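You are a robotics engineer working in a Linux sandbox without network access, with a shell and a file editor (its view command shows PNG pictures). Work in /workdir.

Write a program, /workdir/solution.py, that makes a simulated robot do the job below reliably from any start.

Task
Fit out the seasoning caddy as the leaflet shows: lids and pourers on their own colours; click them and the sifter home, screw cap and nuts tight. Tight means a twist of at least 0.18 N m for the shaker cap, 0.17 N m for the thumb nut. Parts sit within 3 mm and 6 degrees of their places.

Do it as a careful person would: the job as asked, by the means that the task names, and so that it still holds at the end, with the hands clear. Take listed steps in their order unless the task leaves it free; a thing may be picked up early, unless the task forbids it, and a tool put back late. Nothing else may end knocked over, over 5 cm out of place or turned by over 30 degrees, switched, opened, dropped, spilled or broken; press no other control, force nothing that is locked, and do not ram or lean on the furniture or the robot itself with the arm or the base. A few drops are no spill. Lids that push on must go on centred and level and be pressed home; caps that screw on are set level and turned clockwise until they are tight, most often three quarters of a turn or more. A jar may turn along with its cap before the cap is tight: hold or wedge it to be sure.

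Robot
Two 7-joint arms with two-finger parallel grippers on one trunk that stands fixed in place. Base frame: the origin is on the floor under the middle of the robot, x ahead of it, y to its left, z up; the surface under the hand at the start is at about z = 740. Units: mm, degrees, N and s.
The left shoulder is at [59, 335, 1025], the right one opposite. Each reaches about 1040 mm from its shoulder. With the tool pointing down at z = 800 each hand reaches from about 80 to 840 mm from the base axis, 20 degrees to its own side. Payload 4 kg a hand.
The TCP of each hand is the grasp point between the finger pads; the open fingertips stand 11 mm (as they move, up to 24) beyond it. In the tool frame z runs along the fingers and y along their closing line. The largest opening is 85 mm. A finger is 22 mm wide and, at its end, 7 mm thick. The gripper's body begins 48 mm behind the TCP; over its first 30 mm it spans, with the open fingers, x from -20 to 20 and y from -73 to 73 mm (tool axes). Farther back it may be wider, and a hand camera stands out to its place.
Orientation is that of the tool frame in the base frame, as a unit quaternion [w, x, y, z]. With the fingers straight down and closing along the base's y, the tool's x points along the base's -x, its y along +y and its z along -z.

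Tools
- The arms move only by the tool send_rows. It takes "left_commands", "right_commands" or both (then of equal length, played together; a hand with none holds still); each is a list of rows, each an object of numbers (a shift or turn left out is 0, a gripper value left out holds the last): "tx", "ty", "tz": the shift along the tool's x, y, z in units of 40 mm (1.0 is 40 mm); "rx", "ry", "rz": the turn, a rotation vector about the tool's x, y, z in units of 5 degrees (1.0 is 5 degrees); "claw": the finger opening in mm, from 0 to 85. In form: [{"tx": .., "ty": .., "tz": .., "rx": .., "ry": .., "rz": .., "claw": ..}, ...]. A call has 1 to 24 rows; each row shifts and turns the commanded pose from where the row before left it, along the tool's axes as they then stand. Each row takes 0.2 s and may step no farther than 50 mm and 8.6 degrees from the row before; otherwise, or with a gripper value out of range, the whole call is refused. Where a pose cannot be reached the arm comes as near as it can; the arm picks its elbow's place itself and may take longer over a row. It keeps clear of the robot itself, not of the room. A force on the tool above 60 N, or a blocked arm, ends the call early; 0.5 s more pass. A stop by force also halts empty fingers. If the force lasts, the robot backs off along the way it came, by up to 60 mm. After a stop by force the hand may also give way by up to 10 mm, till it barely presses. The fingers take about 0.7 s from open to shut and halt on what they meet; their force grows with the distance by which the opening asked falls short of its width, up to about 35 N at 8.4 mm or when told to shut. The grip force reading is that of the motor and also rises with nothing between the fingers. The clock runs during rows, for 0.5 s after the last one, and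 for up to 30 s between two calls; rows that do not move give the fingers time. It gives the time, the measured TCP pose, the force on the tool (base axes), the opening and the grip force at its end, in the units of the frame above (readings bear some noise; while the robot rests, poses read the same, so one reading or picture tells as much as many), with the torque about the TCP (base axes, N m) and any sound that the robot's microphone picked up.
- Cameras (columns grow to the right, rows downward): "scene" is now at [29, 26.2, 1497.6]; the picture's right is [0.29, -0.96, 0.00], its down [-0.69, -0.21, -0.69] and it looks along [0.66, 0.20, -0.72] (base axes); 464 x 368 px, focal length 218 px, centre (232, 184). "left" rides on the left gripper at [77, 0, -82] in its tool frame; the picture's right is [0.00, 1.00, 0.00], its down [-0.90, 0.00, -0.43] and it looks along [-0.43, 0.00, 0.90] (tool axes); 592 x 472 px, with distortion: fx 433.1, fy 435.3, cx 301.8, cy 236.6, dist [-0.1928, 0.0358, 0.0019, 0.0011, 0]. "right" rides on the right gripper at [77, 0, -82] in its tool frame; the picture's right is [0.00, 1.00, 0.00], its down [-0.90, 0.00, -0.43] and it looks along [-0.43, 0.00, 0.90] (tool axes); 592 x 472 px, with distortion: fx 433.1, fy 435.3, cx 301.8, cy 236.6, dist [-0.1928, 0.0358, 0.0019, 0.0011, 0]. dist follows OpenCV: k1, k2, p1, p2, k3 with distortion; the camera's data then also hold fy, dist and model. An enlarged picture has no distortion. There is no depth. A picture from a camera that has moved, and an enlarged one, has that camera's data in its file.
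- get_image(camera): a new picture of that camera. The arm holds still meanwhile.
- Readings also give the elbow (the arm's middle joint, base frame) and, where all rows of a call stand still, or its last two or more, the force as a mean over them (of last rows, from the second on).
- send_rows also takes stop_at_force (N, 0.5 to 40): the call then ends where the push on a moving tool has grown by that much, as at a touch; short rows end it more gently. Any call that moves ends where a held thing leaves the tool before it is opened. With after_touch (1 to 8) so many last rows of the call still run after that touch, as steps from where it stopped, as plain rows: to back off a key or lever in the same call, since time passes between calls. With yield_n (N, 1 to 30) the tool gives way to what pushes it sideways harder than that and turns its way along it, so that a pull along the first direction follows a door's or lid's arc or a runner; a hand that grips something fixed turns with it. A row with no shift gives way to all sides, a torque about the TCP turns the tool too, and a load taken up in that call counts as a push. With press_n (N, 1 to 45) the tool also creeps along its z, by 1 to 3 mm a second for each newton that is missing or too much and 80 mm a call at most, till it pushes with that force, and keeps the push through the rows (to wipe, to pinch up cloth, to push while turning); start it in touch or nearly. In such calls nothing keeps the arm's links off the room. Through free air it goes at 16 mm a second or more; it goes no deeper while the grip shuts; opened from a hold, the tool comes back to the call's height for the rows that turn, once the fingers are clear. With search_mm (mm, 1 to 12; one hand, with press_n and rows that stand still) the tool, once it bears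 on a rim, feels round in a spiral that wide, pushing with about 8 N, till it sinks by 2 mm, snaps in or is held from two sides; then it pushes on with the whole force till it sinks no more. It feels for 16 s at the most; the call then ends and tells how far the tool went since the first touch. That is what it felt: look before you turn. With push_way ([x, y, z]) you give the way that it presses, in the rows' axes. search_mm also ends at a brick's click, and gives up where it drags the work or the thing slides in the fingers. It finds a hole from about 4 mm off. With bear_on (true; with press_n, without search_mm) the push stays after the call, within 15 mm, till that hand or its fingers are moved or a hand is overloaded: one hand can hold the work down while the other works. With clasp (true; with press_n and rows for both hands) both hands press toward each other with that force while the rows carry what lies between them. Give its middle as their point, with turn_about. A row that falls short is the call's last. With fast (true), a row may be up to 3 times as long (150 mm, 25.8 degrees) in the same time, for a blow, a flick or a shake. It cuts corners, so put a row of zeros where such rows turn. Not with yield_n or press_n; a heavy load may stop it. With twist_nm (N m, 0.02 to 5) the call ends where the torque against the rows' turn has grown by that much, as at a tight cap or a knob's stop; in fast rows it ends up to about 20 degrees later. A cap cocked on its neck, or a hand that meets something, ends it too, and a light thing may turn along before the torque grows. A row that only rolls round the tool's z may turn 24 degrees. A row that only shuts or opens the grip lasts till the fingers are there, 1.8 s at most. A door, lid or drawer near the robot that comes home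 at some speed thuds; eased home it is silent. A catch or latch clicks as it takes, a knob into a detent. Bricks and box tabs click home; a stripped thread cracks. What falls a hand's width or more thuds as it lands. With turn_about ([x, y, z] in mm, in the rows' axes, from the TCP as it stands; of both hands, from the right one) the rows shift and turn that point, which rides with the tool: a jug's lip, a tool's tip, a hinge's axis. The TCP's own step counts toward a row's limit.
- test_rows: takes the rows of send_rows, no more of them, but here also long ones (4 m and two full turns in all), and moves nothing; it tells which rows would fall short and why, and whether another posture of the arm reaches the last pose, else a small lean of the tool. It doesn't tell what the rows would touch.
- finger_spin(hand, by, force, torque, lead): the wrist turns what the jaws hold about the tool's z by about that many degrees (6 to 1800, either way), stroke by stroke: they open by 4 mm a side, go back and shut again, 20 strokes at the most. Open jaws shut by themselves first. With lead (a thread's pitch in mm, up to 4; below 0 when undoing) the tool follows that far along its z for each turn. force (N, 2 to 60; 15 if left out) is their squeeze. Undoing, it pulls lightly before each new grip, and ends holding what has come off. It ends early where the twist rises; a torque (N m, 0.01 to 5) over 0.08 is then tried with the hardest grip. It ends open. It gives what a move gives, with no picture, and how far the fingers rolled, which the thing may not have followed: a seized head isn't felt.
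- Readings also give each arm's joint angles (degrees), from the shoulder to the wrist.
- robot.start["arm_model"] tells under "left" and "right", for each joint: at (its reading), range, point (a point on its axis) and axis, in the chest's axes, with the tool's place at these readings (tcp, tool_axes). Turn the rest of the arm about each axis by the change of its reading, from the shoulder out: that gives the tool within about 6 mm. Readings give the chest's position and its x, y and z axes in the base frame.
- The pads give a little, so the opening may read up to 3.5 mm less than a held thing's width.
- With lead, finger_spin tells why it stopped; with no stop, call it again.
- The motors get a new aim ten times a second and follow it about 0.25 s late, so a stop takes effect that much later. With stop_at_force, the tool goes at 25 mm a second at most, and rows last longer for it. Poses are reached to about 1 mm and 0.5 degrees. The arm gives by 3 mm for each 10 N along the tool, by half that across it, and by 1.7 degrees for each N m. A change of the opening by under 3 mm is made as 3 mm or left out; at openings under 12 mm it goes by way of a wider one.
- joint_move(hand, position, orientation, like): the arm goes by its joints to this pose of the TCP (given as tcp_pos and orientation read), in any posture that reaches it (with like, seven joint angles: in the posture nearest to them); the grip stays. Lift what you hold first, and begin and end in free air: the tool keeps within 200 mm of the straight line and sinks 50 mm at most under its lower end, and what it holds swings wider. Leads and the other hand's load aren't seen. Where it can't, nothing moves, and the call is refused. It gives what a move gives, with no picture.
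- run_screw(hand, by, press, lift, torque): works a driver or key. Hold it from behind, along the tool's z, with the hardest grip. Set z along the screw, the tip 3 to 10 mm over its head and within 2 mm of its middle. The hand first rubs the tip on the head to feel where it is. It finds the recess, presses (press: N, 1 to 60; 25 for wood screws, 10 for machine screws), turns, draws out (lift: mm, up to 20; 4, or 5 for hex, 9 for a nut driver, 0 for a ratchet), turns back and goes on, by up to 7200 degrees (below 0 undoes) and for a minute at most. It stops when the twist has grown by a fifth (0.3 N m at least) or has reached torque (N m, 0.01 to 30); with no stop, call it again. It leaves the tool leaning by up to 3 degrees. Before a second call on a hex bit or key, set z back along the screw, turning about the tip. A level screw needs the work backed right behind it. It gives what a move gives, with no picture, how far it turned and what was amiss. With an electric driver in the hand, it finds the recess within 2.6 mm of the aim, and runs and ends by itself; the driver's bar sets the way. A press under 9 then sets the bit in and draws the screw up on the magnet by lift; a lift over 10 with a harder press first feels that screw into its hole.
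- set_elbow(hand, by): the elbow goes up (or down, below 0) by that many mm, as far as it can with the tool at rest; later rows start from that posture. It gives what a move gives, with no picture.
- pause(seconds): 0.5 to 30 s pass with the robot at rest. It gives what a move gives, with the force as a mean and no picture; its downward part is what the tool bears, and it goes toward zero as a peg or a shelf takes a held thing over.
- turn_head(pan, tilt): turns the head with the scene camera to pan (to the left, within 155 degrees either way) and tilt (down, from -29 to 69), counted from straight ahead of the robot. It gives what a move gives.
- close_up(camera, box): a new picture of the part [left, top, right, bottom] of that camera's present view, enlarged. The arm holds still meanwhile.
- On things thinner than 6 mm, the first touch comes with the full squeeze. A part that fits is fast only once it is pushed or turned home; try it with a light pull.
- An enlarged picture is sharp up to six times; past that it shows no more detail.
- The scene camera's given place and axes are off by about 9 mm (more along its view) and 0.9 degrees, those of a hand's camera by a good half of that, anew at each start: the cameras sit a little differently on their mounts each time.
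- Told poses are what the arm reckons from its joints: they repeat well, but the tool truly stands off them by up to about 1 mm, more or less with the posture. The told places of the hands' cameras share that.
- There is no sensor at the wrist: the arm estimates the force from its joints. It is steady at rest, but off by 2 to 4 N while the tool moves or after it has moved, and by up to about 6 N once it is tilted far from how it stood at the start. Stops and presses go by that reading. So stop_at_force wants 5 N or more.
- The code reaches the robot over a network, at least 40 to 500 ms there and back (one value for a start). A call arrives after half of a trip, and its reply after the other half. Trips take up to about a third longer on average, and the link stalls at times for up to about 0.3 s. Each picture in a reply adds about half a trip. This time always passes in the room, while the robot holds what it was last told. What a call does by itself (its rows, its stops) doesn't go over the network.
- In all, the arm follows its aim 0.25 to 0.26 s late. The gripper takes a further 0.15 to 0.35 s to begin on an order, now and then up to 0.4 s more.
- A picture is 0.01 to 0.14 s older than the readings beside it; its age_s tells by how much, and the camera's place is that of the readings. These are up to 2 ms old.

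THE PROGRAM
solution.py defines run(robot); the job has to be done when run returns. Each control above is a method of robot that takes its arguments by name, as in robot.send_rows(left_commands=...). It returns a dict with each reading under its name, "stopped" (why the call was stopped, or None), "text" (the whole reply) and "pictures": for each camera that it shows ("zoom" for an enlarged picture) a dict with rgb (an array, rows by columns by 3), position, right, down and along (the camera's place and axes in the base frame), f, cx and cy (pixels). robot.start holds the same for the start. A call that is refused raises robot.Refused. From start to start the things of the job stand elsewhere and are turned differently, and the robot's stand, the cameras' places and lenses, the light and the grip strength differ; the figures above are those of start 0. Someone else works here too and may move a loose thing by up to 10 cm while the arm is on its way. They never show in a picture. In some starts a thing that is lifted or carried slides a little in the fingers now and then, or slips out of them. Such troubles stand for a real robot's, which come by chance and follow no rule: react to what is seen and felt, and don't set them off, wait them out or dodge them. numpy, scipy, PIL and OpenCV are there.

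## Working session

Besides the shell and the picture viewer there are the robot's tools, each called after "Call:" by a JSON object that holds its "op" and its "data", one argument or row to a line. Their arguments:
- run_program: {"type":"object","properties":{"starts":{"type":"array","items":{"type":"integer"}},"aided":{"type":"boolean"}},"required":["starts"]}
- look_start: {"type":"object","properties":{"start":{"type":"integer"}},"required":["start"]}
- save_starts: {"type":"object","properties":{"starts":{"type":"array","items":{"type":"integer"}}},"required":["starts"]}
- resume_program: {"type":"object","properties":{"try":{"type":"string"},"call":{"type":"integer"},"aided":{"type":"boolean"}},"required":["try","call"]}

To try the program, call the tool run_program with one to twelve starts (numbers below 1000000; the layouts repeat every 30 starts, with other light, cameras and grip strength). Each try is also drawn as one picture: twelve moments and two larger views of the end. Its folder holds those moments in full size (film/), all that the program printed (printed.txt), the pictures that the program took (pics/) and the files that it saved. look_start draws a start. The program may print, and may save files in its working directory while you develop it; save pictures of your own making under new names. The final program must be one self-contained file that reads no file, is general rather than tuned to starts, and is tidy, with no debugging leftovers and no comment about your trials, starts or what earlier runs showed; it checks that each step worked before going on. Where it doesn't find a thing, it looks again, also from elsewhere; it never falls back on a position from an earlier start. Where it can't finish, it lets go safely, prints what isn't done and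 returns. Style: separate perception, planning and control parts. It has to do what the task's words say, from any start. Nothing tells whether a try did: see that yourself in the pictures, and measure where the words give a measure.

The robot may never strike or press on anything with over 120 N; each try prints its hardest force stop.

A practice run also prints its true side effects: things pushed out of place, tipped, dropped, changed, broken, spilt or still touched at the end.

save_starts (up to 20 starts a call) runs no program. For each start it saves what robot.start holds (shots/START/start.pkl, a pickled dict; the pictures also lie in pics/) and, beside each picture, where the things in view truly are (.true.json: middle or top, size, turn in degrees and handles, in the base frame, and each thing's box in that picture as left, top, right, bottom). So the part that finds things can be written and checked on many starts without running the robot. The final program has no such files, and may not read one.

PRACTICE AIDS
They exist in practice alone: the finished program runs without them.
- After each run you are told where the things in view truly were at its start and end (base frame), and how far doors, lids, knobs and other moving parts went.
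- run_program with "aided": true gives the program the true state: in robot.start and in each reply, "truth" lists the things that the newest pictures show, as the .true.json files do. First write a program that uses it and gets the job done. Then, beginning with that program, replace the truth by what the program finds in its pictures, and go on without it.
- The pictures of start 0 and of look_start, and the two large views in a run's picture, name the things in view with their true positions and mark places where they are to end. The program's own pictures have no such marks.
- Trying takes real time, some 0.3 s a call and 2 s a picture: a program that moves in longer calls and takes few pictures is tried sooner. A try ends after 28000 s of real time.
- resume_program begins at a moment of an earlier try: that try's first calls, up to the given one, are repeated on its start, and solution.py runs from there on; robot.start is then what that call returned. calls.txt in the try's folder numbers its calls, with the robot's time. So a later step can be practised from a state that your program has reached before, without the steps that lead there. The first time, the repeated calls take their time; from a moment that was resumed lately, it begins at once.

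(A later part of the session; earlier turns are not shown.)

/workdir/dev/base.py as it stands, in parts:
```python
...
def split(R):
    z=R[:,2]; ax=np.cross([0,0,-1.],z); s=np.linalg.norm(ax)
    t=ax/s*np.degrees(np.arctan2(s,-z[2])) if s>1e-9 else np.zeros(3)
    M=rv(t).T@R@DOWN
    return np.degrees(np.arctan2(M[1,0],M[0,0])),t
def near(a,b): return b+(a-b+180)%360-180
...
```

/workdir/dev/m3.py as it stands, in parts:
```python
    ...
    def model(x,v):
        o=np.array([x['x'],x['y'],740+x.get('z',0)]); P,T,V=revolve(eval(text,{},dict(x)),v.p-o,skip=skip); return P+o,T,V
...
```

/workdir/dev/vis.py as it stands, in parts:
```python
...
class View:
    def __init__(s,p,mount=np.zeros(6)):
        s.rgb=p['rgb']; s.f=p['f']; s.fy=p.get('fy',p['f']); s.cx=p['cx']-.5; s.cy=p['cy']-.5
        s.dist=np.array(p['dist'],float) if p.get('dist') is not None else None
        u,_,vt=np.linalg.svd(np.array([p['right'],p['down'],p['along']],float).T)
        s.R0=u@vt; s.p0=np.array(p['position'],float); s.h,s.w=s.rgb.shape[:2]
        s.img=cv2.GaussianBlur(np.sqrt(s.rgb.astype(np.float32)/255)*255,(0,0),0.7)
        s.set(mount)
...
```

```bash
mkdir -p /workdir/src; cd /workdir; cat > src/a_geom.py <<'E'
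"""Fits out the seasoning caddy: dividers, jars, their closures, the handle and its nuts.

Sections: geometry, models of the parts, perception, planning, control, and the job itself.
Lengths are in mm, angles in degrees; a pose is a 4 x 4 matrix.
"""
import itertools

import cv2
import numpy as np
from scipy.spatial import ConvexHull
from scipy.spatial.transform import Rotation

TABLE = 740.0
X, Y, Z = np.eye(3)


# ====================================================================== geometry

def rotation(vector):
    return Rotation.from_rotvec(np.asarray(vector, float), degrees=True).as_matrix()


def rotation_vector(matrix):
    return Rotation.from_matrix(matrix).as_rotvec(degrees=True)


def frame(position=(0, 0, 0), axes=np.eye(3)):
    pose = np.eye(4)
    pose[:3, :3], pose[:3, 3] = axes, position
    return pose


def offset(six):
    """The pose made of a shift and a rotation vector."""
    return frame(six[:3], rotation(six[3:]))


def standing(position, yaw=0.0):
    return frame(position, rotation(Z * yaw))


def shifted(pose, by):
    return frame(pose[:3, 3] + by, pose[:3, :3])


def turned(pose, vector, pivot):
    """The pose after a turn about a point, both given in the base frame."""
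    turn = rotation(vector)
    return frame(pivot + turn @ (pose[:3, 3] - pivot), turn @ pose[:3, :3])


def inverse(pose):
    return frame(-pose[:3, 3] @ pose[:3, :3], pose[:3, :3].T)


def apply(pose, points):
    return points @ pose[:3, :3].T + pose[:3, 3]


def unit(v):
    return v / (np.linalg.norm(v, axis=-1, keepdims=True) + 1e-12)


def heading(v):
    return float(np.degrees(np.arctan2(v[1], v[0])))


def angle_between(a, b):
    return float(np.degrees(np.arccos(np.clip(unit(a) @ unit(b), -1, 1))))


def nearest_angle(angle, to, period=360):
    return to + (angle - to + period / 2) % period - period / 2


def circle(count, start=0.0):
    a = np.radians(start) + np.arange(count) * 2 * np.pi / count
    return np.stack([np.cos(a), np.sin(a), 0 * a], 1)


def line(a, b, spacing):
    a, b = np.array(a, float), np.array(b, float)
    count = max(2, round(np.linalg.norm(b - a) / spacing))
    return a + ((np.arange(count) + 0.5) / count)[:, None] * (b - a)


def box(xs, ys, zs):
    """An upright box as its lowest and its highest corner."""
    return np.sort(np.array([xs, ys, zs], float).T, axis=0)


def box_points(corners, spacing=4.0):
    """Points that cover the faces of a box."""
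    grid = np.stack(np.meshgrid(*[np.linspace(a, b, int((b - a) / spacing) + 2) for a, b in corners.T]), -1)
    grid = grid.reshape(-1, 3)
    return grid[((grid == corners[0]) | (grid == corners[1])).any(1)]


E
cat > src/b_models.py <<'E'
# ====================================================================== models of the parts
# A model gives its visible edges (contour), tells which sight lines it cuts (hides), and holds
# points of its surface (cloud) and of the piece that has its colour (patch).

class Lathe:
    """A round part, given by its (radius, height) profile from the foot outward, up and back in."""

    def __init__(self, profile):
        self.profile = np.array(profile, float)
        step = unit(np.diff(self.profile, axis=0))
        normal = np.stack([step[:, 1], -step[:, 0]], 1)
        self.outward = unit(np.vstack([normal[:1], normal[:-1] + normal[1:], normal[-1:]]))
        self.radius, self.height = self.profile.max(0)
        rings = np.vstack([self.profile, *(line(a, b, 5) for a, b in zip(self.profile, self.profile[1:]))])
        self.cloud = np.vstack([circle(int(r * 1.5) + 1) * r + Z * z for r, z in rings])
        self.patch = self.cloud

    def contour(self, eye):
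        around = circle(int(np.clip(self.radius * 3, 24, 64)), heading(eye))
        points, tangents, probes = [], [], []
        for (r, z), (dr, dz) in zip(self.profile[1:-1], self.outward[1:-1]):
            points.append(around * r + Z * z)
            tangents.append(np.cross(Z, around))
            probes.append(points[-1] + 0.3 * (around * dr + Z * dz))
        for (r0, z0), (r1, z1) in zip(self.profile, self.profile[1:]):
            if z1 - z0 < 3:
                continue
            cosine = (r0 + (r1 - r0) / (z1 - z0) * (eye[2] - z0)) / (np.hypot(*eye[:2]) + 1e-9)
            for side in (1, -1) if abs(cosine) < 1 else ():
                out = circle(1, heading(eye) + side * np.degrees(np.arccos(cosine)))[0]
                points.append(line(out * r0 + Z * z0, out * r1 + Z * z1, 3))
                tangents.append(np.tile(unit(points[-1][1] - points[-1][0]), (len(points[-1]), 1)))
                probes.append(points[-1] + 0.3 * out)
        seen = ~self.hides(np.vstack(probes), eye, 0)
        return np.vstack(points)[seen], np.vstack(tangents)[seen]

    def hides(self, points, eye, margin):
        profile = self.profile + self.outward * margin
        (r0, z0), (dr, dz) = profile[:-1].T, np.diff(profile, axis=0).T
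        ray = eye - points
        rise = np.where(np.abs(ray[:, 2:]) < 1e-3, 1e-3, ray[:, 2:])
        t0, dt = (z0 - points[:, 2:]) / rise, dz / rise
        start = points[:, None, :2] + t0[..., None] * ray[:, None, :2]
        drift = dt[..., None] * ray[:, None, :2]
        a = (drift ** 2).sum(-1) - dr ** 2 + 1e-9
        b = (start * drift).sum(-1) - r0 * dr
        root = b * b - a * ((start ** 2).sum(-1) - r0 ** 2)
        cut = False
        for sign in (1, -1):
            u = (sign * np.sqrt(np.abs(root)) - b) / a
            t = t0 + u * dt
            cut = cut | ((root > 0) & (u >= 0) & (u <= 1) & (t > 0) & (t < 1))
        return cut.any(1)


class Solid:
    """A part made of boxes and posed round pieces.

    An edge is (from, to, normal of one face, normal of the other, radius of its rounding).
    """

    def __init__(self, boxes, edges=(), rounds=(), patch=None, spacing=4.0):
        self.boxes, self.rounds = np.array(boxes), rounds
        rows = [np.hstack([p, unit(np.subtract(b, a)), n1, n2, bevel])
                for a, b, n1, n2, bevel in edges for p in line(a, b, spacing)]
        self.edges = np.array(rows).reshape(-1, 13)
        self.cloud = np.vstack([box_points(b) for b in boxes] + [apply(at, r.cloud) for r, at in rounds])
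        self.patch = self.cloud if patch is None else patch

    def contour(self, eye):
        points, tangents, n1, n2, bevel = np.split(self.edges, [3, 6, 9, 12], axis=1)
        centre = points - bevel * (n1 + n2)
        a1, a2 = (((eye - centre) * n).sum(1, keepdims=True) for n in (n1, n2))
        points = centre + bevel * unit(np.where((a1 > 0) & (a2 > 0), n1 + n2, np.abs(a2) * n1 + np.abs(a1) * n2))
        facing = ((a1 > 0) | (a2 > 0))[:, 0]
        points, tangents = [points[facing]], [tangents[facing]]
        for piece, at in self.rounds:
            p, t = piece.contour(apply(inverse(at), eye))
            points.append(apply(at, p))
            tangents.append(t @ at[:3, :3].T)
        points, tangents = np.vstack(points), np.vstack(tangents)
        seen = ~self.hides(points, eye, -0.5)
        return points[seen], tangents[seen]

    def hides(self, points, eye, margin):
        ray = eye - points
        ray = np.where(np.abs(ray) < 1e-9, 1e-9, ray)[:, None]
        t0 = (self.boxes[:, 0] - margin - points[:, None]) / ray
        t1 = (self.boxes[:, 1] + margin - points[:, None]) / ray
        enter, leave = np.minimum(t0, t1).max(2), np.maximum(t0, t1).min(2)
        cut = ((leave > np.maximum(enter, 0)) & (enter < 1)).any(1)
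        for piece, at in self.rounds if margin > 0 else ():
            back = inverse(at)
            cut |= piece.hides(apply(back, points), apply(back, eye), margin)
        return cut


SIDES = list(itertools.product((1, -1), repeat=2))
FLOOR, WALL = 6.0, 34.0                    # heights in the tray
CELL_X, CELL_Y, STUD_X = 72.0, 36.5, 150.0
DIVIDER_HEIGHT, GRIP_HEIGHT = 42.0, 112.0


def tray_model():
    """x runs along the tray; the brass plate, which marks the front, lies toward -y."""
    boxes, edges = [box((-113, 113), (-78, 78), (0, FLOOR))], []
    for s in (1, -1):
        boxes += [box((-113, 113), (70 * s, 78 * s), (0, WALL)), box((105 * s, 113 * s), (-78, 78), (0, WALL)),
                  box((113 * s, 166 * s), (-16, 16), (21, WALL))]
        edges += [((166 * s, -14, WALL), (166 * s, 14, WALL), Z, X * s, 1.2),
                  ((166 * s, -14, 21), (166 * s, 14, 21), -Z, X * s, 1.2)]
    for s, t in SIDES:
        edges += [((35 * t * (s < 0), 78 * s, WALL), (113 * t, 78 * s, WALL), Z, Y * s, 0.8),
                  ((45 * t, 70 * s, WALL), (105 * t, 70 * s, WALL), Z, -Y * s, 0.8),
                  ((113 * s, 16 * t, WALL), (113 * s, 78 * t, WALL), Z, X * s, 0.8),
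                  ((105 * s, 10 * t, WALL), (105 * s, 70 * t, WALL), Z, -X * s, 0.8),
                  ((113 * s, 16 * t, WALL), (164 * s, 16 * t, WALL), Z, Y * t, 1.2),
                  ((113 * s, 16 * t, 21), (164 * s, 16 * t, 21), -Z, Y * t, 1.2),
                  ((113 * s, 78 * t, 2), (113 * s, 78 * t, 32), X * s, Y * t, 0.8),
                  ((35 * t, 78 * s, 0), (113 * t, 78 * s, 0), -Z, Y * s, 0.8),
                  ((113 * s, 16 * t, 0), (113 * s, 78 * t, 0), -Z, X * s, 0.8)]
    stud = Lathe([(0, WALL), (3, WALL), (3, 47), (2.2, 48), (0, 48)])
    return Solid(boxes, edges, [(stud, frame(X * STUD_X * s)) for s in (1, -1)])


def divider_model(length, slots, slots_up):
    half, top = length / 2, DIVIDER_HEIGHT
    ends = [-half, *(x + 3.5 * s for x in slots for s in (-1, 1)), half]
    boxes = [box((-half, half), (-3, 3), (0, top / 2) if slots_up else (top / 2, top))]
    edges = []
    for a, b in zip(ends[::2], ends[1::2]):
        boxes.append(box((a, b), (-3, 3), (0, top)))
        for s in (1, -1):
            edges += [((a + 2, 3 * s, top), (b - 2, 3 * s, top), Z, Y * s, 0.4),
                      ((a + 2, 3 * s, 0), (b - 2, 3 * s, 0), -Z, Y * s, 0.4)]
    for x, way in zip(ends, itertools.cycle((-1, 1))):
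        low, high = (1, top - 1) if abs(x) == half else (top / 2, top - 3) if slots_up else (1, top / 2)
        edges += [((x, 3 * s, low), (x, 3 * s, high), X * way, Y * s, 0.4) for s in (1, -1)]
        if abs(x) == half:
            edges += [((x, -2, top), (x, 2, top), Z, X * way, 0.4)] * 4
    return Solid(boxes, edges, spacing=3.0)


def handle_model():
    grip = Lathe([(0, -45), (10, -45), (11, -44), (11, 44), (10, 45), (0, 45)])
    grip_at = frame(Z * GRIP_HEIGHT, rotation(Y * 90))
    hole = Lathe([(0, 2.9), (3.8, 3), (0, 3.1)])
    boxes, edges = [], []
    for s in (1, -1):
        boxes += [box((108.5 * s, 163 * s), (-14, 14), (0, 3)), box((102.5 * s, 120.5 * s), (-1.5, 1.5), (3, 108)),
                  box((45 * s, 108 * s), (-1.5, 1.5), (103, 121))]
        edges += [((163 * s, -14, 3), (163 * s, 14, 3), Z, X * s, 0), ((163 * s, -14, 0), (163 * s, 14, 0), -Z, X * s, 0),
                  ((108.5 * s, -14, 3), (108.5 * s, 14, 3), Z, -X * s, 0)]
    for s, t in SIDES:
        y = 1.5 * t
        edges += [((108.5 * s, 14 * t, 3), (163 * s, 14 * t, 3), Z, Y * t, 0),
                  ((108.5 * s, 14 * t, 0), (163 * s, 14 * t, 0), -Z, Y * t, 0),
                  ((102.5 * s, y, 5), (102.5 * s, y, 90), -X * s, Y * t, 0),
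                  ((120.5 * s, y, 5), (120.5 * s, y, 90), X * s, Y * t, 0),
                  ((50 * s, y, 121), (93 * s, y, 121), Z, Y * t, 0), ((50 * s, y, 103), (93 * s, y, 103), -Z, Y * t, 0)]
    rounds = [(grip, grip_at)] + [(hole, frame(X * STUD_X * s)) for s in (1, -1)]
    return Solid(boxes, edges, rounds, patch=apply(grip_at, grip.cloud))


def gripper_model(opening):
    """The hand in its tool frame, without the stretch of the fingers that lies between the pads."""
    tip, half = fingertip(opening), opening / 2
    boxes = [box((-20, 20), (-45, 45), (-85, -48)), box((-40, 40), (-40, 40), (-150, -85)),
             box((-47, 47), (-47, 47), (-330, -150)), box((40, 102), (-25, 25), (-110, -65))]
    for s in (1, -1):
        boxes += [box((-11, 11), (half * s, (half + 9) * s), (tip - 14, tip)),
                  box((-11, 11), (half * s, (half + 15) * s), (tip - 38, tip - 14)),
                  box((-14, 14), (half * s, (half + 24) * s), (tip - 46, tip - 38)),
                  box((-20, 20), (max(half - 8, 0) * s, max(half + 32, 45) * s), (-80, tip - 46))]
    return np.array(boxes)


def fingertip(opening):
    """How far the fingertips stand beyond the TCP."""
    return float(np.sqrt(57.5 ** 2 - (opening / 2 - 5.7) ** 2) - 33)


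TRAY, HANDLE = tray_model(), handle_model()
LONG_DIVIDER, SHORT_DIVIDER = divider_model(209, (-36, 36), True), divider_model(139, (0,), False)
POT = Lathe([(0, 0), (26.6, 0), (28, 2), (28, 64), (26, 64), (25, 62.8), (25, 4), (0, 4)])
CRUET = Lathe([(0, 0), (25.5, 0), (27, 2), (27, 62), (23.4, 71.5), (12, 80), (12, 90), (9.3, 90), (8.2, 88.8),
               (8.2, 60), (0, 60)])
SHAKER = Lathe([(0, 0), (25.5, 0), (27, 2), (27, 65), (25.5, 67), (21.5, 67), (21.5, 80), (19.6, 80), (18.8, 78.8),
                (18.8, 4), (0, 4)])
POURER = Lathe([(0, 0), (6.4, 0), (8, 1.6), (8, 8), (12.7, 8), (12.7, 19), (11.5, 20.3), (5, 20.3), (3, 30), (0, 30)])
LID = Lathe([(0, 0), (22.5, 0), (24.7, 3), (24.7, 6.7), (28, 6.7), (28, 9), (26, 11), (7, 11), (7, 15.3), (9, 15.3),
             (9, 24), (7.5, 25.5), (0, 25.5)])
SIFTER = Lathe([(0, 0), (16.3, 0), (18.6, 2.4), (18.6, 7), (21.5, 7), (21.5, 10.5), (20.5, 11.3), (0, 11.3)])
CAP = Lathe([(0, 0), (25.7, 0), (25.7, 20.4), (24.6, 21.6), (0, 21.6)])
NUT = Lathe([(0, 0), (12.2, 0), (12.2, 14.7), (11, 16), (0, 16)])


class Thing:
    """One part on the table: its model, its colour and its last known pose."""

    def __init__(self, name, model, colour):
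        self.name, self.model, self.colour, self.pose = name, model, colour, None

    @property
    def position(self):
        return self.pose[:3, 3]


E
cat > src/c_percept.py <<'E'
# ====================================================================== perception

# hue and its spread, least and most saturation, least and most brightness against the table
COLOURS = {
    'green': (132, 25, 0.22, 1.1, 0.02, 3), 'blue': (216, 20, 0.35, 1.1, 0.02, 3),
    'yellow': (42, 12, 0.55, 1.1, 0.05, 3), 'red': (3, 11, 0.60, 1.1, 0.03, 3),
    'pink': (-7, 14, 0.20, 0.80, 0.05, 3), 'black': (0, 999, -1, 0.35, -1, 0.45),
    'white': (0, 999, -1, 0.18, 0.80, 3), 'brass': (44, 13, 0.50, 1.1, 0.05, 3),
    'bamboo': (35, 9, 0.34, 0.85, 0.12, 3), 'walnut': (21, 13, 0.22, 0.90, 0.04, 1.1)}


class View:
    """A hand camera's picture, with the hand's pose and the fingers' opening at that time."""

    def __init__(self, picture, tool, opening, correction):
        self.rgb, self.tool, self.opening = picture['rgb'], tool, opening
        self.told = camera_pose(picture)
        self.pose = self.told @ correction
        self.focal = np.array([picture['f'], picture.get('fy', picture['f'])])
        self.centre = np.array([picture['cx'], picture['cy']]) - 0.5
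        self.lens = np.zeros(5) if picture.get('dist') is None else np.array(picture['dist'], float)
        self.size = np.array(self.rgb.shape[1::-1])
        self.smooth = cv2.GaussianBlur(np.sqrt(self.rgb.astype(np.float32) * 255), (0, 0), 0.7)
        self.masks, self.hsv = {}, None

    @property
    def eye(self):
        return self.pose[:3, 3]

    def project(self, points):
        q = (points - self.eye) @ self.pose[:3, :3]
        depth = np.maximum(q[..., 2], 1)
        x, y = q[..., 0] / depth, q[..., 1] / depth
        k1, k2, p1, p2, k3 = self.lens
        r2 = np.minimum(x * x + y * y, 1.6)
        k = 1 + r2 * (k1 + r2 * (k2 + r2 * k3))
        return np.stack([x * k + 2 * p1 * x * y + p2 * (r2 + 2 * x * x),
                         y * k + 2 * p2 * x * y + p1 * (r2 + 2 * y * y)], -1) * self.focal + self.centre

    def inside(self, pixels, border=4):
        return ((pixels > border) & (pixels < self.size - 1 - border)).all(-1)

    def on_plane(self, pixels, height):
        xy = ((pixels - self.centre) / self.focal).reshape(-1, 1, 2)
        xy = cv2.undistortPoints(xy, np.eye(3), self.lens).reshape(-1, 2)
        rays = np.hstack([xy, np.ones((len(xy), 1))]) @ self.pose[:3, :3].T
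        return self.eye + rays * (height - self.eye[2]) / np.minimum(rays[:, 2:], -0.05)

    def clear_of_fingers(self, points):
        back = inverse(self.tool)
        return ~cut_by_boxes(gripper_model(self.opening)[4:], apply(back, points), apply(back, self.eye), 1.2)

    def mask(self, colour):
        """How well each pixel has that colour, from 0 to 1; the grey table sets the white point."""
        if self.hsv is None:
            image = cv2.GaussianBlur(self.rgb.astype(np.float32), (0, 0), 1.0)
            high, low = image.max(2), image.min(2)
            pale = (high - low < 0.33 * high) & (high >= np.percentile(high, 50)) & (low < 250)
            white = np.median(image[pale], axis=0) if pale.sum() > 2000 else np.full(3, 180, np.float32)
            self.hsv = cv2.split(cv2.cvtColor(image / white, cv2.COLOR_RGB2HSV))
        if colour not in self.masks:
            h, s, v = self.hsv
            hue, spread, s0, s1, v0, v1 = COLOURS[colour]
            margins = [(spread - np.abs(nearest_angle(h, hue) - hue)) / 6, (s - s0) / 0.1, (s1 - s) / 0.1,
                       (v - v0) / 0.04, (v1 - v) / 0.1]
            self.masks[colour] = np.clip(np.min(margins, axis=0) + 0.5, 0, 1).astype(np.float32)
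        return self.masks[colour]

    def colour_at(self, colour, points):
        """The mask's value where the points appear; one half outside the picture."""
        uv = self.project(points).astype(np.float32)
        flat = uv.reshape(len(uv), -1, 2)
        values = [cv2.remap(self.mask(colour), part, None, cv2.INTER_LINEAR, borderValue=0.5)
                  for part in np.array_split(flat, len(flat) // 30000 + 1)]
        return np.vstack(values).reshape(uv.shape[:-1])

    def edges_across(self, pixels, normals, reach):
        """For each pixel the strongest edges along its normal: their offsets and their weights."""
        along = normals[:, ::-1] * (-1, 1)
        steps = np.arange(-np.ceil(reach) - 1, np.ceil(reach) + 1.1, 0.5)
        grid = pixels[:, None] + normals[:, None] * steps[:, None]
        profile = sum(cv2.remap(self.smooth, (grid + k * along[:, None]).astype(np.float32), None, cv2.INTER_LINEAR,
                                borderMode=cv2.BORDER_REPLICATE) for k in (-2, -1, 0, 1, 2)) / 5
        slope = np.linalg.norm(profile[:, 2:] - profile[:, :-2], axis=2)
        a, b, c = slope[:, :-2], slope[:, 1:-1], slope[:, 2:]
        place = steps[2:-2] + 0.25 * (a - c) / np.minimum(a - 2 * b + c, -1e-6)
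        weight = np.where((b >= a) & (b > c), b * b / (b * b + 36), 0)
        best = np.argsort(-weight, axis=1)[:, :int(np.clip(reach / 2, 3, 8))]
        return np.take_along_axis(place, best, 1), np.take_along_axis(weight, best, 1)


def camera_pose(picture):
    u, _, vt = np.linalg.svd(np.array([picture['right'], picture['down'], picture['along']], float).T)
    return frame(picture['position'], u @ vt)


def visible_contour(view, model, pose, others):
    """The model's edge points and their directions that the view shows, in the base frame."""
    points, tangents = model.contour(apply(inverse(pose), view.eye))
    points, tangents = apply(pose, points), tangents @ pose[:3, :3].T
    seen = view.inside(view.project(points)) & view.clear_of_fingers(points)
    for other in others:
        back = inverse(other.pose)
        seen[seen] = ~other.model.hides(apply(back, points[seen]), apply(back, view.eye), 1.0)
    return points[seen], tangents[seen]


class EdgeFit:
    """The edges near a model's contour, and how the contour moves with each unknown."""

    def __init__(self):
        self.blocks = []

    def add(self, view, points, tangents, motions, spread):
        """motions: the points' motion per unknown, each scaled to that unknown's present doubt."""
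        if len(points) < 4:
            return
        pixels = view.project(points)
        normals = unit(view.project(points + 0.1 * tangents) - pixels)[:, ::-1] * (1, -1)
        jacobian = np.stack([((view.project(points + 0.01 * m) - pixels) * normals).sum(1) * 100 for m in motions], 1)
        reach = np.clip(2.5 * np.percentile(np.linalg.norm(jacobian * spread, axis=1), 90), 3, 60)
        place, weight = view.edges_across(pixels, normals, reach)
        pad = ((0, 0), (0, 8 - place.shape[1]))
        scale = np.maximum(1, 0.25 * view.focal[0] / np.linalg.norm(points - view.eye, axis=1))[:, None]
        self.blocks.append((jacobian / scale, np.pad(place, pad) / scale, np.pad(weight, pad)))

    def solve(self, at, spread):
        """The best step of the unknowns (in units of their prior doubt), and the share of edges met."""
        if not self.blocks:
            return 0 * at, 0.0
        jacobian, place, weight = (np.vstack(part) for part in zip(*self.blocks))
        rows = np.arange(len(place))

        def match(step, width):
            miss = place - (jacobian @ step)[:, None]
            agreement = weight * np.exp(-0.5 * (miss / width) ** 2)
            best = agreement.argmax(1)
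            return miss[rows, best], agreement[rows, best]

        def descend(step, widths):
            for width in widths:
                miss, agreement = match(step, width)
                weighted = jacobian.T * agreement * 0.3 / width ** 2
                step = step + np.linalg.solve(weighted @ jacobian + np.eye(len(at)), weighted @ miss - at - step)
            return 0.3 * match(step, 0.8)[1].sum() - 0.5 * ((at + step) ** 2).sum(), step

        coarse = max(0.8, 0.15 * np.percentile(np.linalg.norm(jacobian * spread, axis=1), 80))
        starts = np.zeros((1, len(at)))
        if coarse > 0.8 or spread > 0.9:
            trials = np.random.default_rng(0).uniform(-2.2, 2.2, (400 * len(at), len(at))) * spread
            few = rows[::len(rows) // 200 + 1]
            miss = place[few].astype(np.float32) - (trials @ jacobian[few].T).astype(np.float32)[..., None]
            score = (weight[few].astype(np.float32) * np.exp(-0.5 * (miss / coarse) ** 2)).max(2).sum(1)
            starts = np.vstack([starts, trials[np.argsort(-score)[:10]]])
        widths = np.geomspace(coarse * 1.3, 0.7, 8)
        step = max((descend(start, widths) for start in starts), key=lambda result: result[0])[1]
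        return step, float(match(step, 1.0)[1].mean())


def motions_about(points, about, doubt):
    """How points move for each shift along, and each turn about, the axes of a frame."""
    axes, arm = about[:3, :3].T, points - about[:3, 3]
    ways = [np.tile(axis, (len(points), 1)) for axis in axes] + [np.radians(np.cross(axis, arm)) for axis in axes]
    return [way * size for way, size in zip(ways, doubt) if size > 0]


def fit_pose(model, pose, views, doubt, others=(), about=None):
    """Lays a model's edges onto the pictures. Returns its pose and the share of edges that were met.

    doubt: how far the pose may be off, as three shifts and three turns in the frame `about`.
    """
    about = frame(pose[:3, 3]) if about is None else about
    doubt = np.array(doubt, float)
    unknowns, result, support = np.zeros((doubt > 0).sum()), pose, 0.0
    for spread in (1.0, 0.25, 0.05):
        fit = EdgeFit()
        for view in views:
            points, tangents = visible_contour(view, model, result, others)
            centre = shifted(about, apply(result @ inverse(pose), about[:3, 3]) - about[:3, 3])
            fit.add(view, points, tangents, motions_about(points, centre, doubt), spread)
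        step, support = fit.solve(unknowns, spread)
        unknowns = unknowns + step
        six = np.zeros(6)
        six[doubt > 0] = unknowns * doubt[doubt > 0]
        result = about @ offset(six) @ inverse(about) @ pose
    return result, support


def calibrate(views, tray_pose, mount):
    """Finds how a camera sits on its hand, and the tray's pose, from views of the tray from all sides."""
    tray_doubt, mount_doubt = np.array([4, 4, 1, 0, 0, 1.0]), np.array([4, 4, 8, 0.6, 0.6, 0.6])
    tray_six, mount_six, result = np.zeros(6), np.array(mount, float), tray_pose
    for spread in (1.0, 0.5, 0.2, 0.1, 0.03):
        fit = EdgeFit()
        for view in views:
            view.pose = view.told @ offset(mount_six)
            points, tangents = visible_contour(view, TRAY, result, ())
            fit.add(view, points, tangents, motions_about(points, frame(result[:3, 3]), tray_doubt)
                    + [-m for m in motions_about(points, view.pose, mount_doubt)], spread)
        free = tray_doubt > 0
        step, support = fit.solve(np.hstack([tray_six[free] / tray_doubt[free], mount_six / mount_doubt]), spread)
        tray_six[free] += step[:4] * tray_doubt[free]
        mount_six += step[4:] * mount_doubt
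        result = shifted(turned(tray_pose, tray_six[3:], tray_pose[:3, 3]), tray_six[:3])
    return mount_six, result, support


def colour_template(model, axes):
    """Points inside a part's coloured piece, and two rings just outside it, for the part turned by axes."""
    patch = model.patch @ axes.T
    middle = (patch.min(0) + patch.max(0)) / 2
    core = patch[np.random.default_rng(0).choice(len(patch), 48)]
    core = core + np.clip(middle - core, -1.5, 1.5)
    hull = patch[ConvexHull(patch[:, :2]).vertices] * (1, 1, 0)
    rim = np.vstack([np.linspace(a, b, int(np.linalg.norm(b - a) / 2) + 1) for a, b in zip(hull, np.roll(hull, 1, 0))])
    rim = rim[np.linspace(0, len(rim) - 1, 24).astype(int)]
    rim = rim + 5 * unit(np.cross(Z, np.roll(rim, -1, 0) - np.roll(rim, 1, 0)))
    return core, np.stack([rim + Z * patch[:, 2].min(), rim + Z * patch[:, 2].max()])


def colour_scores(view, thing, axes, positions):
    """How well the colour fills the part's outline, and no more than that, at each of the positions."""
    core, halo = colour_template(thing.model, axes)
    filled = view.colour_at(thing.colour, positions[:, None] + core).mean(1)
    if thing.colour == 'white':
        return filled * view.colour_at('dots', positions[:, None] + core * (0.6, 0.6, 1)).mean(1)
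    return filled * (1 - view.colour_at(thing.colour, positions[:, None, None] + halo).min(1).mean(1))


E
```

```text
(no output)
```

```bash
cd /workdir; python3 - <<'E'
import re
s=open('src/a_geom.py').read()
s+='''def cut_by_boxes(boxes, points, eye, margin):
    """Which sight lines, from the points to the eye, pass through one of the boxes."""
    ray = eye - points
    ray = np.where(np.abs(ray) < 1e-9, 1e-9, ray)[:, None]
    t0, t1 = (boxes[:, 0] - margin - points[:, None]) / ray, (boxes[:, 1] + margin - points[:, None]) / ray
    enter, leave = np.minimum(t0, t1).max(2), np.maximum(t0, t1).min(2)
    return ((leave > np.maximum(enter, 0)) & (enter < 1)).any(1)


def gap_to_boxes(boxes, points):
    """The least distance from the points to the boxes; below zero where one lies inside."""
    beyond = np.maximum(boxes[:, 0] - points[:, None], points[:, None] - boxes[:, 1])
    return float((np.linalg.norm(np.maximum(beyond, 0), axis=2) + np.minimum(beyond.max(2), 0)).min(initial=99))


'''
open('src/a_geom.py','w').write(s)
s=open('src/b_models.py').read()
a=s.index("        ray = eye - points\n        ray = np.where(np.abs(ray) < 1e-9"); b=s.index("        for piece, at in self.rounds if margin")
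s=s[:a]+"        cut = cut_by_boxes(self.boxes, points, eye, margin)\n"+s[b:]
s=s.replace('"""The hand in its tool frame, without the stretch of the fingers that lies between the pads."""','"""The hand as boxes in its tool frame: body, wrist and camera first, then the fingers."""')
open('src/b_models.py','w').write(s)
s=open('src/c_percept.py').read()
s=s.replace("'white': (0, 999, -1, 0.18, 0.80, 3), ","")
a=s.index("        if colour not in self.masks:"); b=s.index("    def colour_at")
s=s[:a]+'''        if colour not in self.masks:
            h, s, v = self.hsv
            if colour == 'dotted':
                size = int(6 * self.focal[0] / (self.eye[2] - TABLE)) // 2 * 2 + 3
                around = cv2.morphologyEx(v, cv2.MORPH_CLOSE, cv2.getStructuringElement(cv2.MORPH_ELLIPSE, (size, size)))
                margins = [(0.85 - v / (around + 1e-3)) / 0.2, (around - 0.5) / 0.1]
            else:
                hue, spread, s0, s1, v0, v1 = COLOURS[colour]
                margins = [(spread - np.abs(nearest_angle(h, hue) - hue)) / 6, (s - s0) / 0.1, (s1 - s) / 0.1,
                           (v - v0) / 0.04, (v1 - v) / 0.1]
            mask = np.clip(np.min(margins, axis=0) + 0.5, 0, 1).astype(np.float32)
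            for corners in gripper_model(self.opening)[4:]:
                outline = self.project(apply(self.tool, box_points(corners + [[-1], [1]], 10)))
                cv2.fillConvexPoly(mask, cv2.convexHull(outline.astype(np.int32)), UNSEEN)
            self.masks[colour] = mask
        return self.masks[colour]

'''+s[b:]
s=s.replace("borderValue=0.5","borderValue=UNSEEN").replace("appear; one half outside the picture.","appear.")
s=s.replace("\n\nclass View:","\nUNSEEN = 0.4                               # a mask's value behind the fingers and outside the picture\n\n\nclass View:",1)
a=s.index("def colour_scores")
s=s[:a]+'''def colour_scores(view, thing, axes, positions):
    """How well the colour fills the part's outline, and no more than that, at each of the positions."""
    def seen(points):
        return view.colour_at(thing.colour, positions.reshape(-1, *[1] * (points.ndim - 1), 3) + points)

    if thing.colour == 'dotted':
        holes, between = (np.vstack([circle(int(r * 3)) * r for r in radii]) + Z * SIFTER.height
                          for radii in ((6.7, 12.8), (9.8, 17, 18.5)))
        return 2 * seen(holes @ axes.T).mean(1) - 4 * seen(between @ axes.T).mean(1)
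    core, halo = colour_template(thing.model, axes)
    return seen(core).mean(1) * (1 - seen(halo).min(1).mean(1))


def sightings(view, thing, base, near=None, within=0.0, others=()):
    """Where a thing that stands at the height `base` may be in a view, as (merit, pose), the best first."""
    patch = thing.model.patch
    is_round = isinstance(thing.model, Lathe)
    rows, columns = np.nonzero(view.mask(thing.colour) > 0.5)
    if not len(rows):
        return []
    level = patch[:, 2].max() if thing.colour == 'dotted' else (patch[:, 2].min() + patch[:, 2].max()) / 2
    spots = view.on_plane(np.stack([columns, rows], 1).astype(float), base + level)[:, :2]
    if near is not None:
        spots = spots[np.linalg.norm(spots - near[:2], axis=1) < within]
    pitch = 1.0 if thing.colour == 'dotted' else np.clip(np.ptp(patch[:, 1]) / 14, 3, 10)
    spots = np.unique(np.round(spots / pitch), axis=0) * pitch
    if not len(spots):
        return []
    positions = np.hstack([spots, np.full((len(spots), 1), base)])
    yaws = [0] if is_round else np.arange(0, 180, 4)
    scores = np.array([colour_scores(view, thing, rotation(Z * yaw), positions) for yaw in yaws])
    score, yaw = scores.max(0), np.array(yaws)[scores.argmax(0)]
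    found, least = [], max(0.3, 0.6 * score.max())
    while score.max() > least and len(found) < 5:
        best = score.argmax()
        doubt = (pitch / 2 + 2, pitch / 2 + 2, 0, 0, 0, 0 if is_round else 2)
        pose, support = fit_pose(thing.model, standing(positions[best], yaw[best]), [view], doubt, others)
        found.append((support * colour_scores(view, thing, pose[:3, :3], pose[None, :3, 3])[0], pose))
        score[np.linalg.norm(positions - positions[best], axis=1) < 22] = 0
    return sorted(found, key=lambda item: -item[0])


'''
open('src/c_percept.py','w').write(s)
E
cat > dev/lib.py <<'E'
import glob,pickle,time,sys
exec(''.join(open(f).read() for f in sorted(glob.glob('/workdir/src/[a-e]_*.py'))))
np.set_printoptions(suppress=True,precision=2,linewidth=170)
_a=np.arctan2(.4305,.9026); MOUNT0=frame((77,0,-82),np.array([[0,1,0],[-np.cos(_a),0,-np.sin(_a)],[-np.sin(_a),0,np.cos(_a)]]).T)
def load(f,six=np.zeros(6)):
    p,(P,R),w=pickle.load(open(f,'rb'))
    v=View(p,camera_pose(p)@inverse(MOUNT0),w,offset(np.array(six,float))); v.bias=v.tool[:3,3]-P
    return v
def overlay(v,items,others=()):
    im=v.rgb[...,::-1].copy()
    for model,pose in items:
        P,_=visible_contour(v,model,pose,others)
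        for u in v.project(P): cv2.circle(im,tuple(np.round(u*16).astype(int)),9,(255,255,0),-1,cv2.LINE_AA,4)
    return im
def sheet(ims,out,cols=3,scale=1):
    ims=[cv2.resize(i,(int(592*scale),int(472*scale)),interpolation=cv2.INTER_AREA) for i in ims]
    while len(ims)%cols: ims.append(np.zeros_like(ims[0]))
    cv2.imwrite(out,np.vstack([np.hstack(ims[i:i+cols]) for i in range(0,len(ims),cols)]))
E
cat > dev/t1.py <<'E'
exec(open('/workdir/dev/lib.py').read())
out={}
for s in range(1,13):
    R=f'runs/007_start{s}/'; t0=time.time()
    tr=[t for t in pickle.load(open(R+'truth.pkl','rb')) if t['name']=='caddy tray'][-1]
    v=load(R+'sL0.pkl',[0,0,0,0,0,0]); tray=Thing('tray',TRAY,'walnut')
    f=sightings(v,tray,TABLE); pose=f[0][1]
    if pose[1,0]>0: pose=pose@standing((0,0,0),180)
    t1=time.time()
    vs=[v]+[load(R+'cal%d.pkl'%k) for k in range(5)]
    m,P,sup=calibrate(vs,pose,np.zeros(6)); m,P,sup=calibrate(vs,P,m); b=np.mean([v.bias for v in vs],0)
    print(s,[round(x[0],2) for x in f],'L',m,'cam',P[:3,3]-[*tr['centre'][:2],740],'tcp',P[:3,3]-b-[*tr['centre'][:2],740],round(heading(P[:3,0])-tr['yaw'],2),round(sup,2),round(t1-t0,1),round(time.time()-t1,1))
    vs=[load(R+'rcal%d.pkl'%k) for k in range(2)]
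    m2,P2,sup=calibrate(vs,P,np.zeros(6)); m2,P2,sup=calibrate(vs,P2,m2); b2=np.mean([v.bias for v in vs],0)
    print('      R',m2,'cam',P2[:3,3]-[*tr['centre'][:2],740],'tcp',P2[:3,3]-b2-[*tr['centre'][:2],740],round(heading(P2[:3,0])-heading(P[:3,0]),2),round(sup,2))
    out[s]=(m,m2,P)
pickle.dump(out,open('tmp/cal.pkl','wb'))
E
python3 dev/t1.py
```

```text
1 [np.float32(0.59), np.float32(0.31), np.float32(0.19), np.float32(0.12), np.float32(0.09)] L [-6.46 -6.46  1.93  0.31  0.21  0.15] cam [0.51 0.68 0.36] tcp [ 0.49 -0.78  0.29] 0.39 0.8 0.6 0.9
      R [ 2.42  0.58 -1.86 -0.36 -0.25 -0.28] cam [2.75 0.56 0.46] tcp [ 1.55 -0.4   1.13] 0.18 0.79
2 [np.float32(0.39), np.float32(0.18), np.float32(0.14), np.float32(0.11), np.float32(0.03)] L [-1.96  1.42 -8.45 -0.41 -0.36  0.12] cam [-0.1   1.07  0.06] tcp [ 0.78  0.09 -0.13] -0.31 0.72 0.5 0.8
      R [-2.32 -0.01 11.61 -0.33 -0.35 -0.34] cam [0.51 4.72 0.53] tcp [0.04 3.61 0.87] -0.06 0.64
3 [np.float32(0.5), np.float32(0.36), np.float32(0.18), np.float32(0.09), np.float32(0.08)] L [-5.03 -3.89 -1.82  0.49 -0.24  0.04] cam [ 0.76 -2.31 -0.85] tcp [ 0.14 -0.68 -1.08] 0.31 0.74 0.5 0.8
      R [-3.48  1.24 -5.51 -0.07  0.05 -0.13] cam [-0.06 -0.75 -1.16] tcp [ 0.63 -0.02 -0.47] 0.48 0.75
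4 [np.float32(0.38), np.float32(0.23), np.float32(0.15), np.float32(0.08), np.float32(0.07)] L [ 0.59 -1.92  8.33  0.14  0.1   0.97] cam [ 1.   -2.68 -0.51] tcp [ 0.22 -0.95 -0.9 ] -0.07 0.77 0.6 0.8
      R [ 2.39  3.83  4.57  0.43 -0.17 -0.17] cam [ 1.53 -2.22 -0.33] tcp [ 2.03 -1.26  0.07] 0.15 0.76
5 [np.float32(0.53), np.float32(0.28), np.float32(0.18), np.float32(0.14), np.float32(0.09)] L [ 1.98 -1.22 -5.47  0.38 -0.27  0.17] cam [1.25 1.72 0.67] tcp [ 0.84 -0.4   0.17] -0.31 0.79 0.5 0.8
      R [ 4.71 -0.03 -8.95 -0.05 -0.05  0.12] cam [0.53 1.32 0.43] tcp [-0.99  0.52  0.87] 0.3 0.77
6 [np.float32(0.56), np.float32(0.4), np.float32(0.21), np.float32(0.09), np.float32(0.07)] L [-4.39  1.12 -1.5  -0.05 -0.04 -0.19] cam [ 0.8  -1.06  0.23] tcp [0.41 0.07 0.08] -0.36 0.75 0.6 0.8
      R [-0.9  -5.25 -5.89 -0.01 -0.17  0.08] cam [ 1.32 -0.54  0.13] tcp [1.41 0.13 0.69] 0.03 0.76
7 [np.float32(0.43), np.float32(0.42), np.float32(0.31), np.float32(0.27), np.float32(0.06)] L [-2.13 -3.49 -3.29 -0.23  0.02  0.05] cam [ 0.67  1.75 -1.12] tcp [ 1.59  0.8  -1.2 ] 0.23 0.71 0.6 0.8
      R [-1.3  -3.01  1.72  0.41  0.6  -0.09] cam [ 3.1   1.93 -0.93] tcp [ 2.41  0.83 -0.48] 0.05 0.78
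8 [np.float32(0.36), np.float32(0.28), np.float32(0.25), np.float32(0.14), np.float32(0.13)] L [ 1.47  0.42 -8.51  0.13 -0.04  0.03] cam [ 0.26  0.83 -0.15] tcp [ 1.2  -0.12 -0.17] 0.31 0.8 0.6 0.9
      R [ 3.15  1.82 -5.49  0.58 -0.1   0.04] cam [ 0.86  0.66 -0.29] tcp [ 0.91 -1.06 -0.18] -0.05 0.75
9 [np.float32(0.45), np.float32(0.38), np.float32(0.12), np.float32(0.1), np.float32(0.05)] L [-4.2  -4.71 -6.82 -0.07  0.09 -0.17] cam [ 1.45 -2.12 -0.4 ] tcp [ 1.   -0.71 -0.46] 0.35 0.79 0.6 0.9
      R [ 2.79  2.47 -0.03 -0.21  0.05  0.01] cam [-0.18 -0.88 -0.42] tcp [0.04 0.4  0.08] 0.21 0.77
10 [np.float32(0.38), np.float32(0.37), np.float32(0.1), np.float32(0.09), np.float32(0.06)] L [ 0.03 -1.65 -7.19  0.2  -0.22  0.19] cam [-0.27 -0.44 -0.05] tcp [ 1.12  0.8  -0.34] 0.05 0.71 0.6 0.8
      R [ 1.32 -1.67  5.31 -0.41 -0.2  -0.3 ] cam [-0.95  0.34  0.21] tcp [0.2  0.14 1.1 ] 0.1 0.77
11 [np.float32(0.61), np.float32(0.47), np.float32(0.32), np.float32(0.11), np.float32(0.1)] L [-1.7   3.1   2.89 -0.21  0.37 -0.05] cam [-1.62  1.46  0.46] tcp [-0.45  1.35  0.44] 0.02 0.74 0.6 0.7
      R [-1.83 -4.96 -7.    0.19 -0.02  0.21] cam [-2.27  1.13  0.23] tcp [-2.06  0.03  0.54] -0.02 0.78
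12 [np.float32(0.42), np.float32(0.27), np.float32(0.23), np.float32(0.11), np.float32(0.09)] L [ 0.57 -0.28  7.5  -0.41  0.04 -0.36] cam [ 2.84 -0.14 -0.33] tcp [ 0.98 -0.94 -0.81] -0.06 0.76 0.6 0.8
      R [-1.91  5.25  3.8  -0.27 -0.27  0.02] cam [ 1.68 -0.97 -0.41] tcp [ 0.37 -0.58  0.21] 0.45 0.74
```

```bash
cd /workdir; cat > dev/t2.py <<'E'
exec(open('/workdir/dev/lib.py').read())
cal=pickle.load(open('tmp/cal.pkl','rb'))
def things():
    return [Thing('tray',TRAY,'walnut'),Thing('handle',HANDLE,'walnut'),Thing('long',LONG_DIVIDER,'bamboo'),Thing('short',SHORT_DIVIDER,'bamboo'),
     *[Thing(c+' pot',POT,c) for c in('blue','pink','yellow')],*[Thing(c+' lid',LID,c) for c in('blue','pink','yellow')],
     *[Thing(c+' cruet',CRUET,c) for c in('black','green')],*[Thing(c+' pourer',POURER,c) for c in('black','green')],
     Thing('shaker',SHAKER,'red'),Thing('cap',CAP,'red'),Thing('sifter',SIFTER,'dotted'),Thing('nut',NUT,'brass')]
for s in map(int,sys.argv[1:]):
    R=f'runs/007_start{s}/'; t0=time.time(); mL,mR,_=cal[s]
    vs=[load(R+n+'.pkl',mL if 'L' in n else mR) for n in('sL0','sL1','sL2','sR0','sR1')]
    items=[]; line_=''
    for t in things():
        f=sorted([(m,p,i) for i,v in enumerate(vs) for m,p in sightings(v,t,TABLE+(6 if t.colour=='bamboo' else 0))],key=lambda a:-a[0])
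        g=[]
        for m,p,i in f:
            if all(np.linalg.norm(p[:3,3]-q[:3,3])>15 for _,q,_ in g): g.append((m,p,i))
        n=2 if t.name in('short','nut') else 1
        items+=[(t.model,p) for m,p,i in g[:n]]
        line_+=' | %s '%t.name+' '.join('%.2f'%m for m,p,i in g[:n+1])
    print(s,round(time.time()-t0),line_)
    sheet([overlay(v,items) for v in vs]+[cv2.cvtColor((vs[0].mask('walnut')*255).astype(np.uint8),cv2.COLOR_GRAY2BGR)],f'tmp/s{s}.png')
E
(python3 dev/t2.py 1 2 3 4 5 6 & python3 dev/t2.py 7 8 9 10 11 12; wait) 2>&1
```

```text
1 19  | tray 0.68 0.26 | handle 0.49 0.20 | long 0.47 0.44 | short 0.57 0.56 0.54 | blue pot 0.24 0.12 | pink pot 0.18 0.14 | yellow pot 0.27 0.18 | blue lid 0.24 0.09 | pink lid 0.22 0.12 | yellow lid 0.29 0.13 | black cruet 0.25 0.14 | green cruet 0.31 0.10 | black pourer 0.41 0.29 | green pourer 0.25 0.22 | shaker 0.46 0.18 | cap 0.17 0.13 | sifter 0.88 -0.04 | nut 0.40 0.22 0.22
2 19  | tray 0.59 0.26 | handle 0.33 0.14 | long 0.54 0.34 | short 0.62 0.47 0.40 | blue pot 0.22 0.12 | pink pot 0.15 0.12 | yellow pot 0.24 0.15 | blue lid 0.23 0.10 | pink lid 0.15 0.12 | yellow lid 0.27 0.14 | black cruet 0.25 0.17 | green cruet 0.23 0.07 | black pourer 0.26 0.22 | green pourer 0.35 0.22 | shaker 0.39 0.16 | cap 0.13 0.11 | sifter 0.77 | nut 0.20 0.19 0.18
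3 19  | tray 0.61 0.20 | handle 0.48 0.18 | long 0.55 0.41 | short 0.63 0.56 0.54 | blue pot 0.23 0.10 | pink pot 0.20 0.15 | yellow pot 0.23 0.10 | blue lid 0.25 0.10 | pink lid 0.19 0.13 | yellow lid 0.31 0.13 | black cruet 0.24 0.13 | green cruet 0.28 0.14 | black pourer 0.37 0.25 | green pourer 0.26 0.21 | shaker 0.45 0.17 | cap 0.18 0.14 | sifter 0.81 -0.18 | nut 0.22 0.21 0.20
4 19  | tray 0.69 0.32 | handle 0.46 0.17 | long 0.50 0.35 | short 0.62 0.60 0.58 | blue pot 0.24 0.17 | pink pot 0.18 0.18 | yellow pot 0.25 0.14 | blue lid 0.18 0.10 | pink lid 0.20 0.12 | yellow lid 0.31 0.13 | black cruet 0.23 0.13 | green cruet 0.32 0.12 | black pourer 0.40 0.34 | green pourer 0.26 0.25 | shaker 0.50 0.18 | cap 0.19 0.09 | sifter 0.79 0.00 | nut 0.21 0.20 0.20
5 19  | tray 0.69 0.27 | handle 0.45 0.19 | long 0.56 0.37 | short 0.60 0.54 0.52 | blue pot 0.21 0.15 | pink pot 0.23 0.16 | yellow pot 0.34 0.17 | blue lid 0.26 0.13 | pink lid 0.18 0.12 | yellow lid 0.30 0.18 | black cruet 0.33 0.13 | green cruet 0.32 0.09 | black pourer 0.29 0.25 | green pourer 0.51 0.23 | shaker 0.49 0.16 | cap 0.23 0.13 | sifter 0.84 -0.05 | nut 0.22 0.22 0.16
6 18  | tray 0.67 0.23 | handle 0.53 0.21 | long 0.62 0.39 | short 0.72 0.60 0.54 | blue pot 0.17 0.13 | pink pot 0.27 0.15 | yellow pot 0.24 0.13 | blue lid 0.33 0.11 | pink lid 0.21 0.16 | yellow lid 0.32 0.22 | black cruet 0.30 0.14 | green cruet 0.33 0.17 | black pourer 0.40 0.29 | green pourer 0.48 0.32 | shaker 0.25 0.18 | cap 0.26 0.12 | sifter 0.85 -0.08 | nut 0.23 0.22 0.19
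7 19  | tray 0.59 0.26 | handle 0.43 0.18 | long 0.53 0.33 | short 0.53 0.52 0.51 | blue pot 0.26 0.15 | pink pot 0.22 0.17 | yellow pot 0.27 0.15 | blue lid 0.28 0.11 | pink lid 0.18 0.13 | yellow lid 0.26 0.13 | black cruet 0.19 0.18 | green cruet 0.34 0.12 | black pourer 0.40 0.23 | green pourer 0.31 0.19 | shaker 0.49 0.18 | cap 0.19 0.16 | sifter 0.86 | nut 0.21 0.21 0.20
8 20  | tray 0.65 0.17 | handle 0.48 0.19 | long 0.49 0.47 | short 0.67 0.59 0.58 | blue pot 0.24 0.15 | pink pot 0.19 0.13 | yellow pot 0.27 0.15 | blue lid 0.22 0.12 | pink lid 0.23 0.12 | yellow lid 0.30 0.18 | black cruet 0.31 0.15 | green cruet 0.31 0.11 | black pourer 0.23 0.23 | green pourer 0.45 0.26 | shaker 0.53 0.15 | cap 0.23 0.13 | sifter 0.85 0.00 | nut 0.26 0.22 0.19
9 20  | tray 0.67 0.29 | handle 0.47 0.19 | long 0.66 0.45 | short 0.63 0.60 0.53 | blue pot 0.22 0.14 | pink pot 0.17 0.17 | yellow pot 0.23 0.20 | blue lid 0.21 0.11 | pink lid 0.16 0.14 | yellow lid 0.32 0.15 | black cruet 0.23 0.21 | green cruet 0.31 0.13 | black pourer 0.41 0.31 | green pourer 0.20 0.19 | shaker 0.36 0.24 | cap 0.22 0.16 | sifter 0.79 -0.14 | nut 0.29 0.22 0.21
10 19  | tray 0.57 0.24 | handle 0.40 0.15 | long 0.63 0.39 | short 0.52 0.48 0.46 | blue pot 0.24 0.11 | pink pot 0.23 0.21 | yellow pot 0.17 0.14 | blue lid 0.32 0.15 | pink lid 0.21 0.17 | yellow lid 0.24 0.21 | black cruet 0.37 0.14 | green cruet 0.27 0.09 | black pourer 0.33 0.29 | green pourer 0.62 0.15 | shaker 0.50 0.15 | cap 0.14 0.12 | sifter 0.59 | nut 0.21 0.18 0.18
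11 18  | tray 0.64 0.24 | handle 0.39 0.15 | long 0.50 0.45 | short 0.63 0.55 0.53 | blue pot 0.25 0.13 | pink pot 0.20 0.17 | yellow pot 0.23 0.16 | blue lid 0.29 0.12 | pink lid 0.24 0.13 | yellow lid 0.29 0.17 | black cruet 0.19 0.19 | green cruet 0.25 0.18 | black pourer 0.36 0.25 | green pourer 0.21 0.18 | shaker 0.50 0.15 | cap 0.15 0.15 | sifter 0.86 | nut 0.20 0.18 0.18
12 19  | tray 0.66 0.30 | handle 0.52 0.21 | long 0.50 0.40 | short 0.56 0.55 0.55 | blue pot 0.23 0.14 | pink pot 0.20 0.13 | yellow pot 0.20 0.17 | blue lid 0.25 0.14 | pink lid 0.16 0.13 | yellow lid 0.30 0.21 | black cruet 0.20 0.18 | green cruet 0.32 0.12 | black pourer 0.32 0.32 | green pourer 0.46 0.21 | shaker 0.43 0.15 | cap 0.18 0.12 | sifter 0.72 | nut 0.38 0.21 0.19
```

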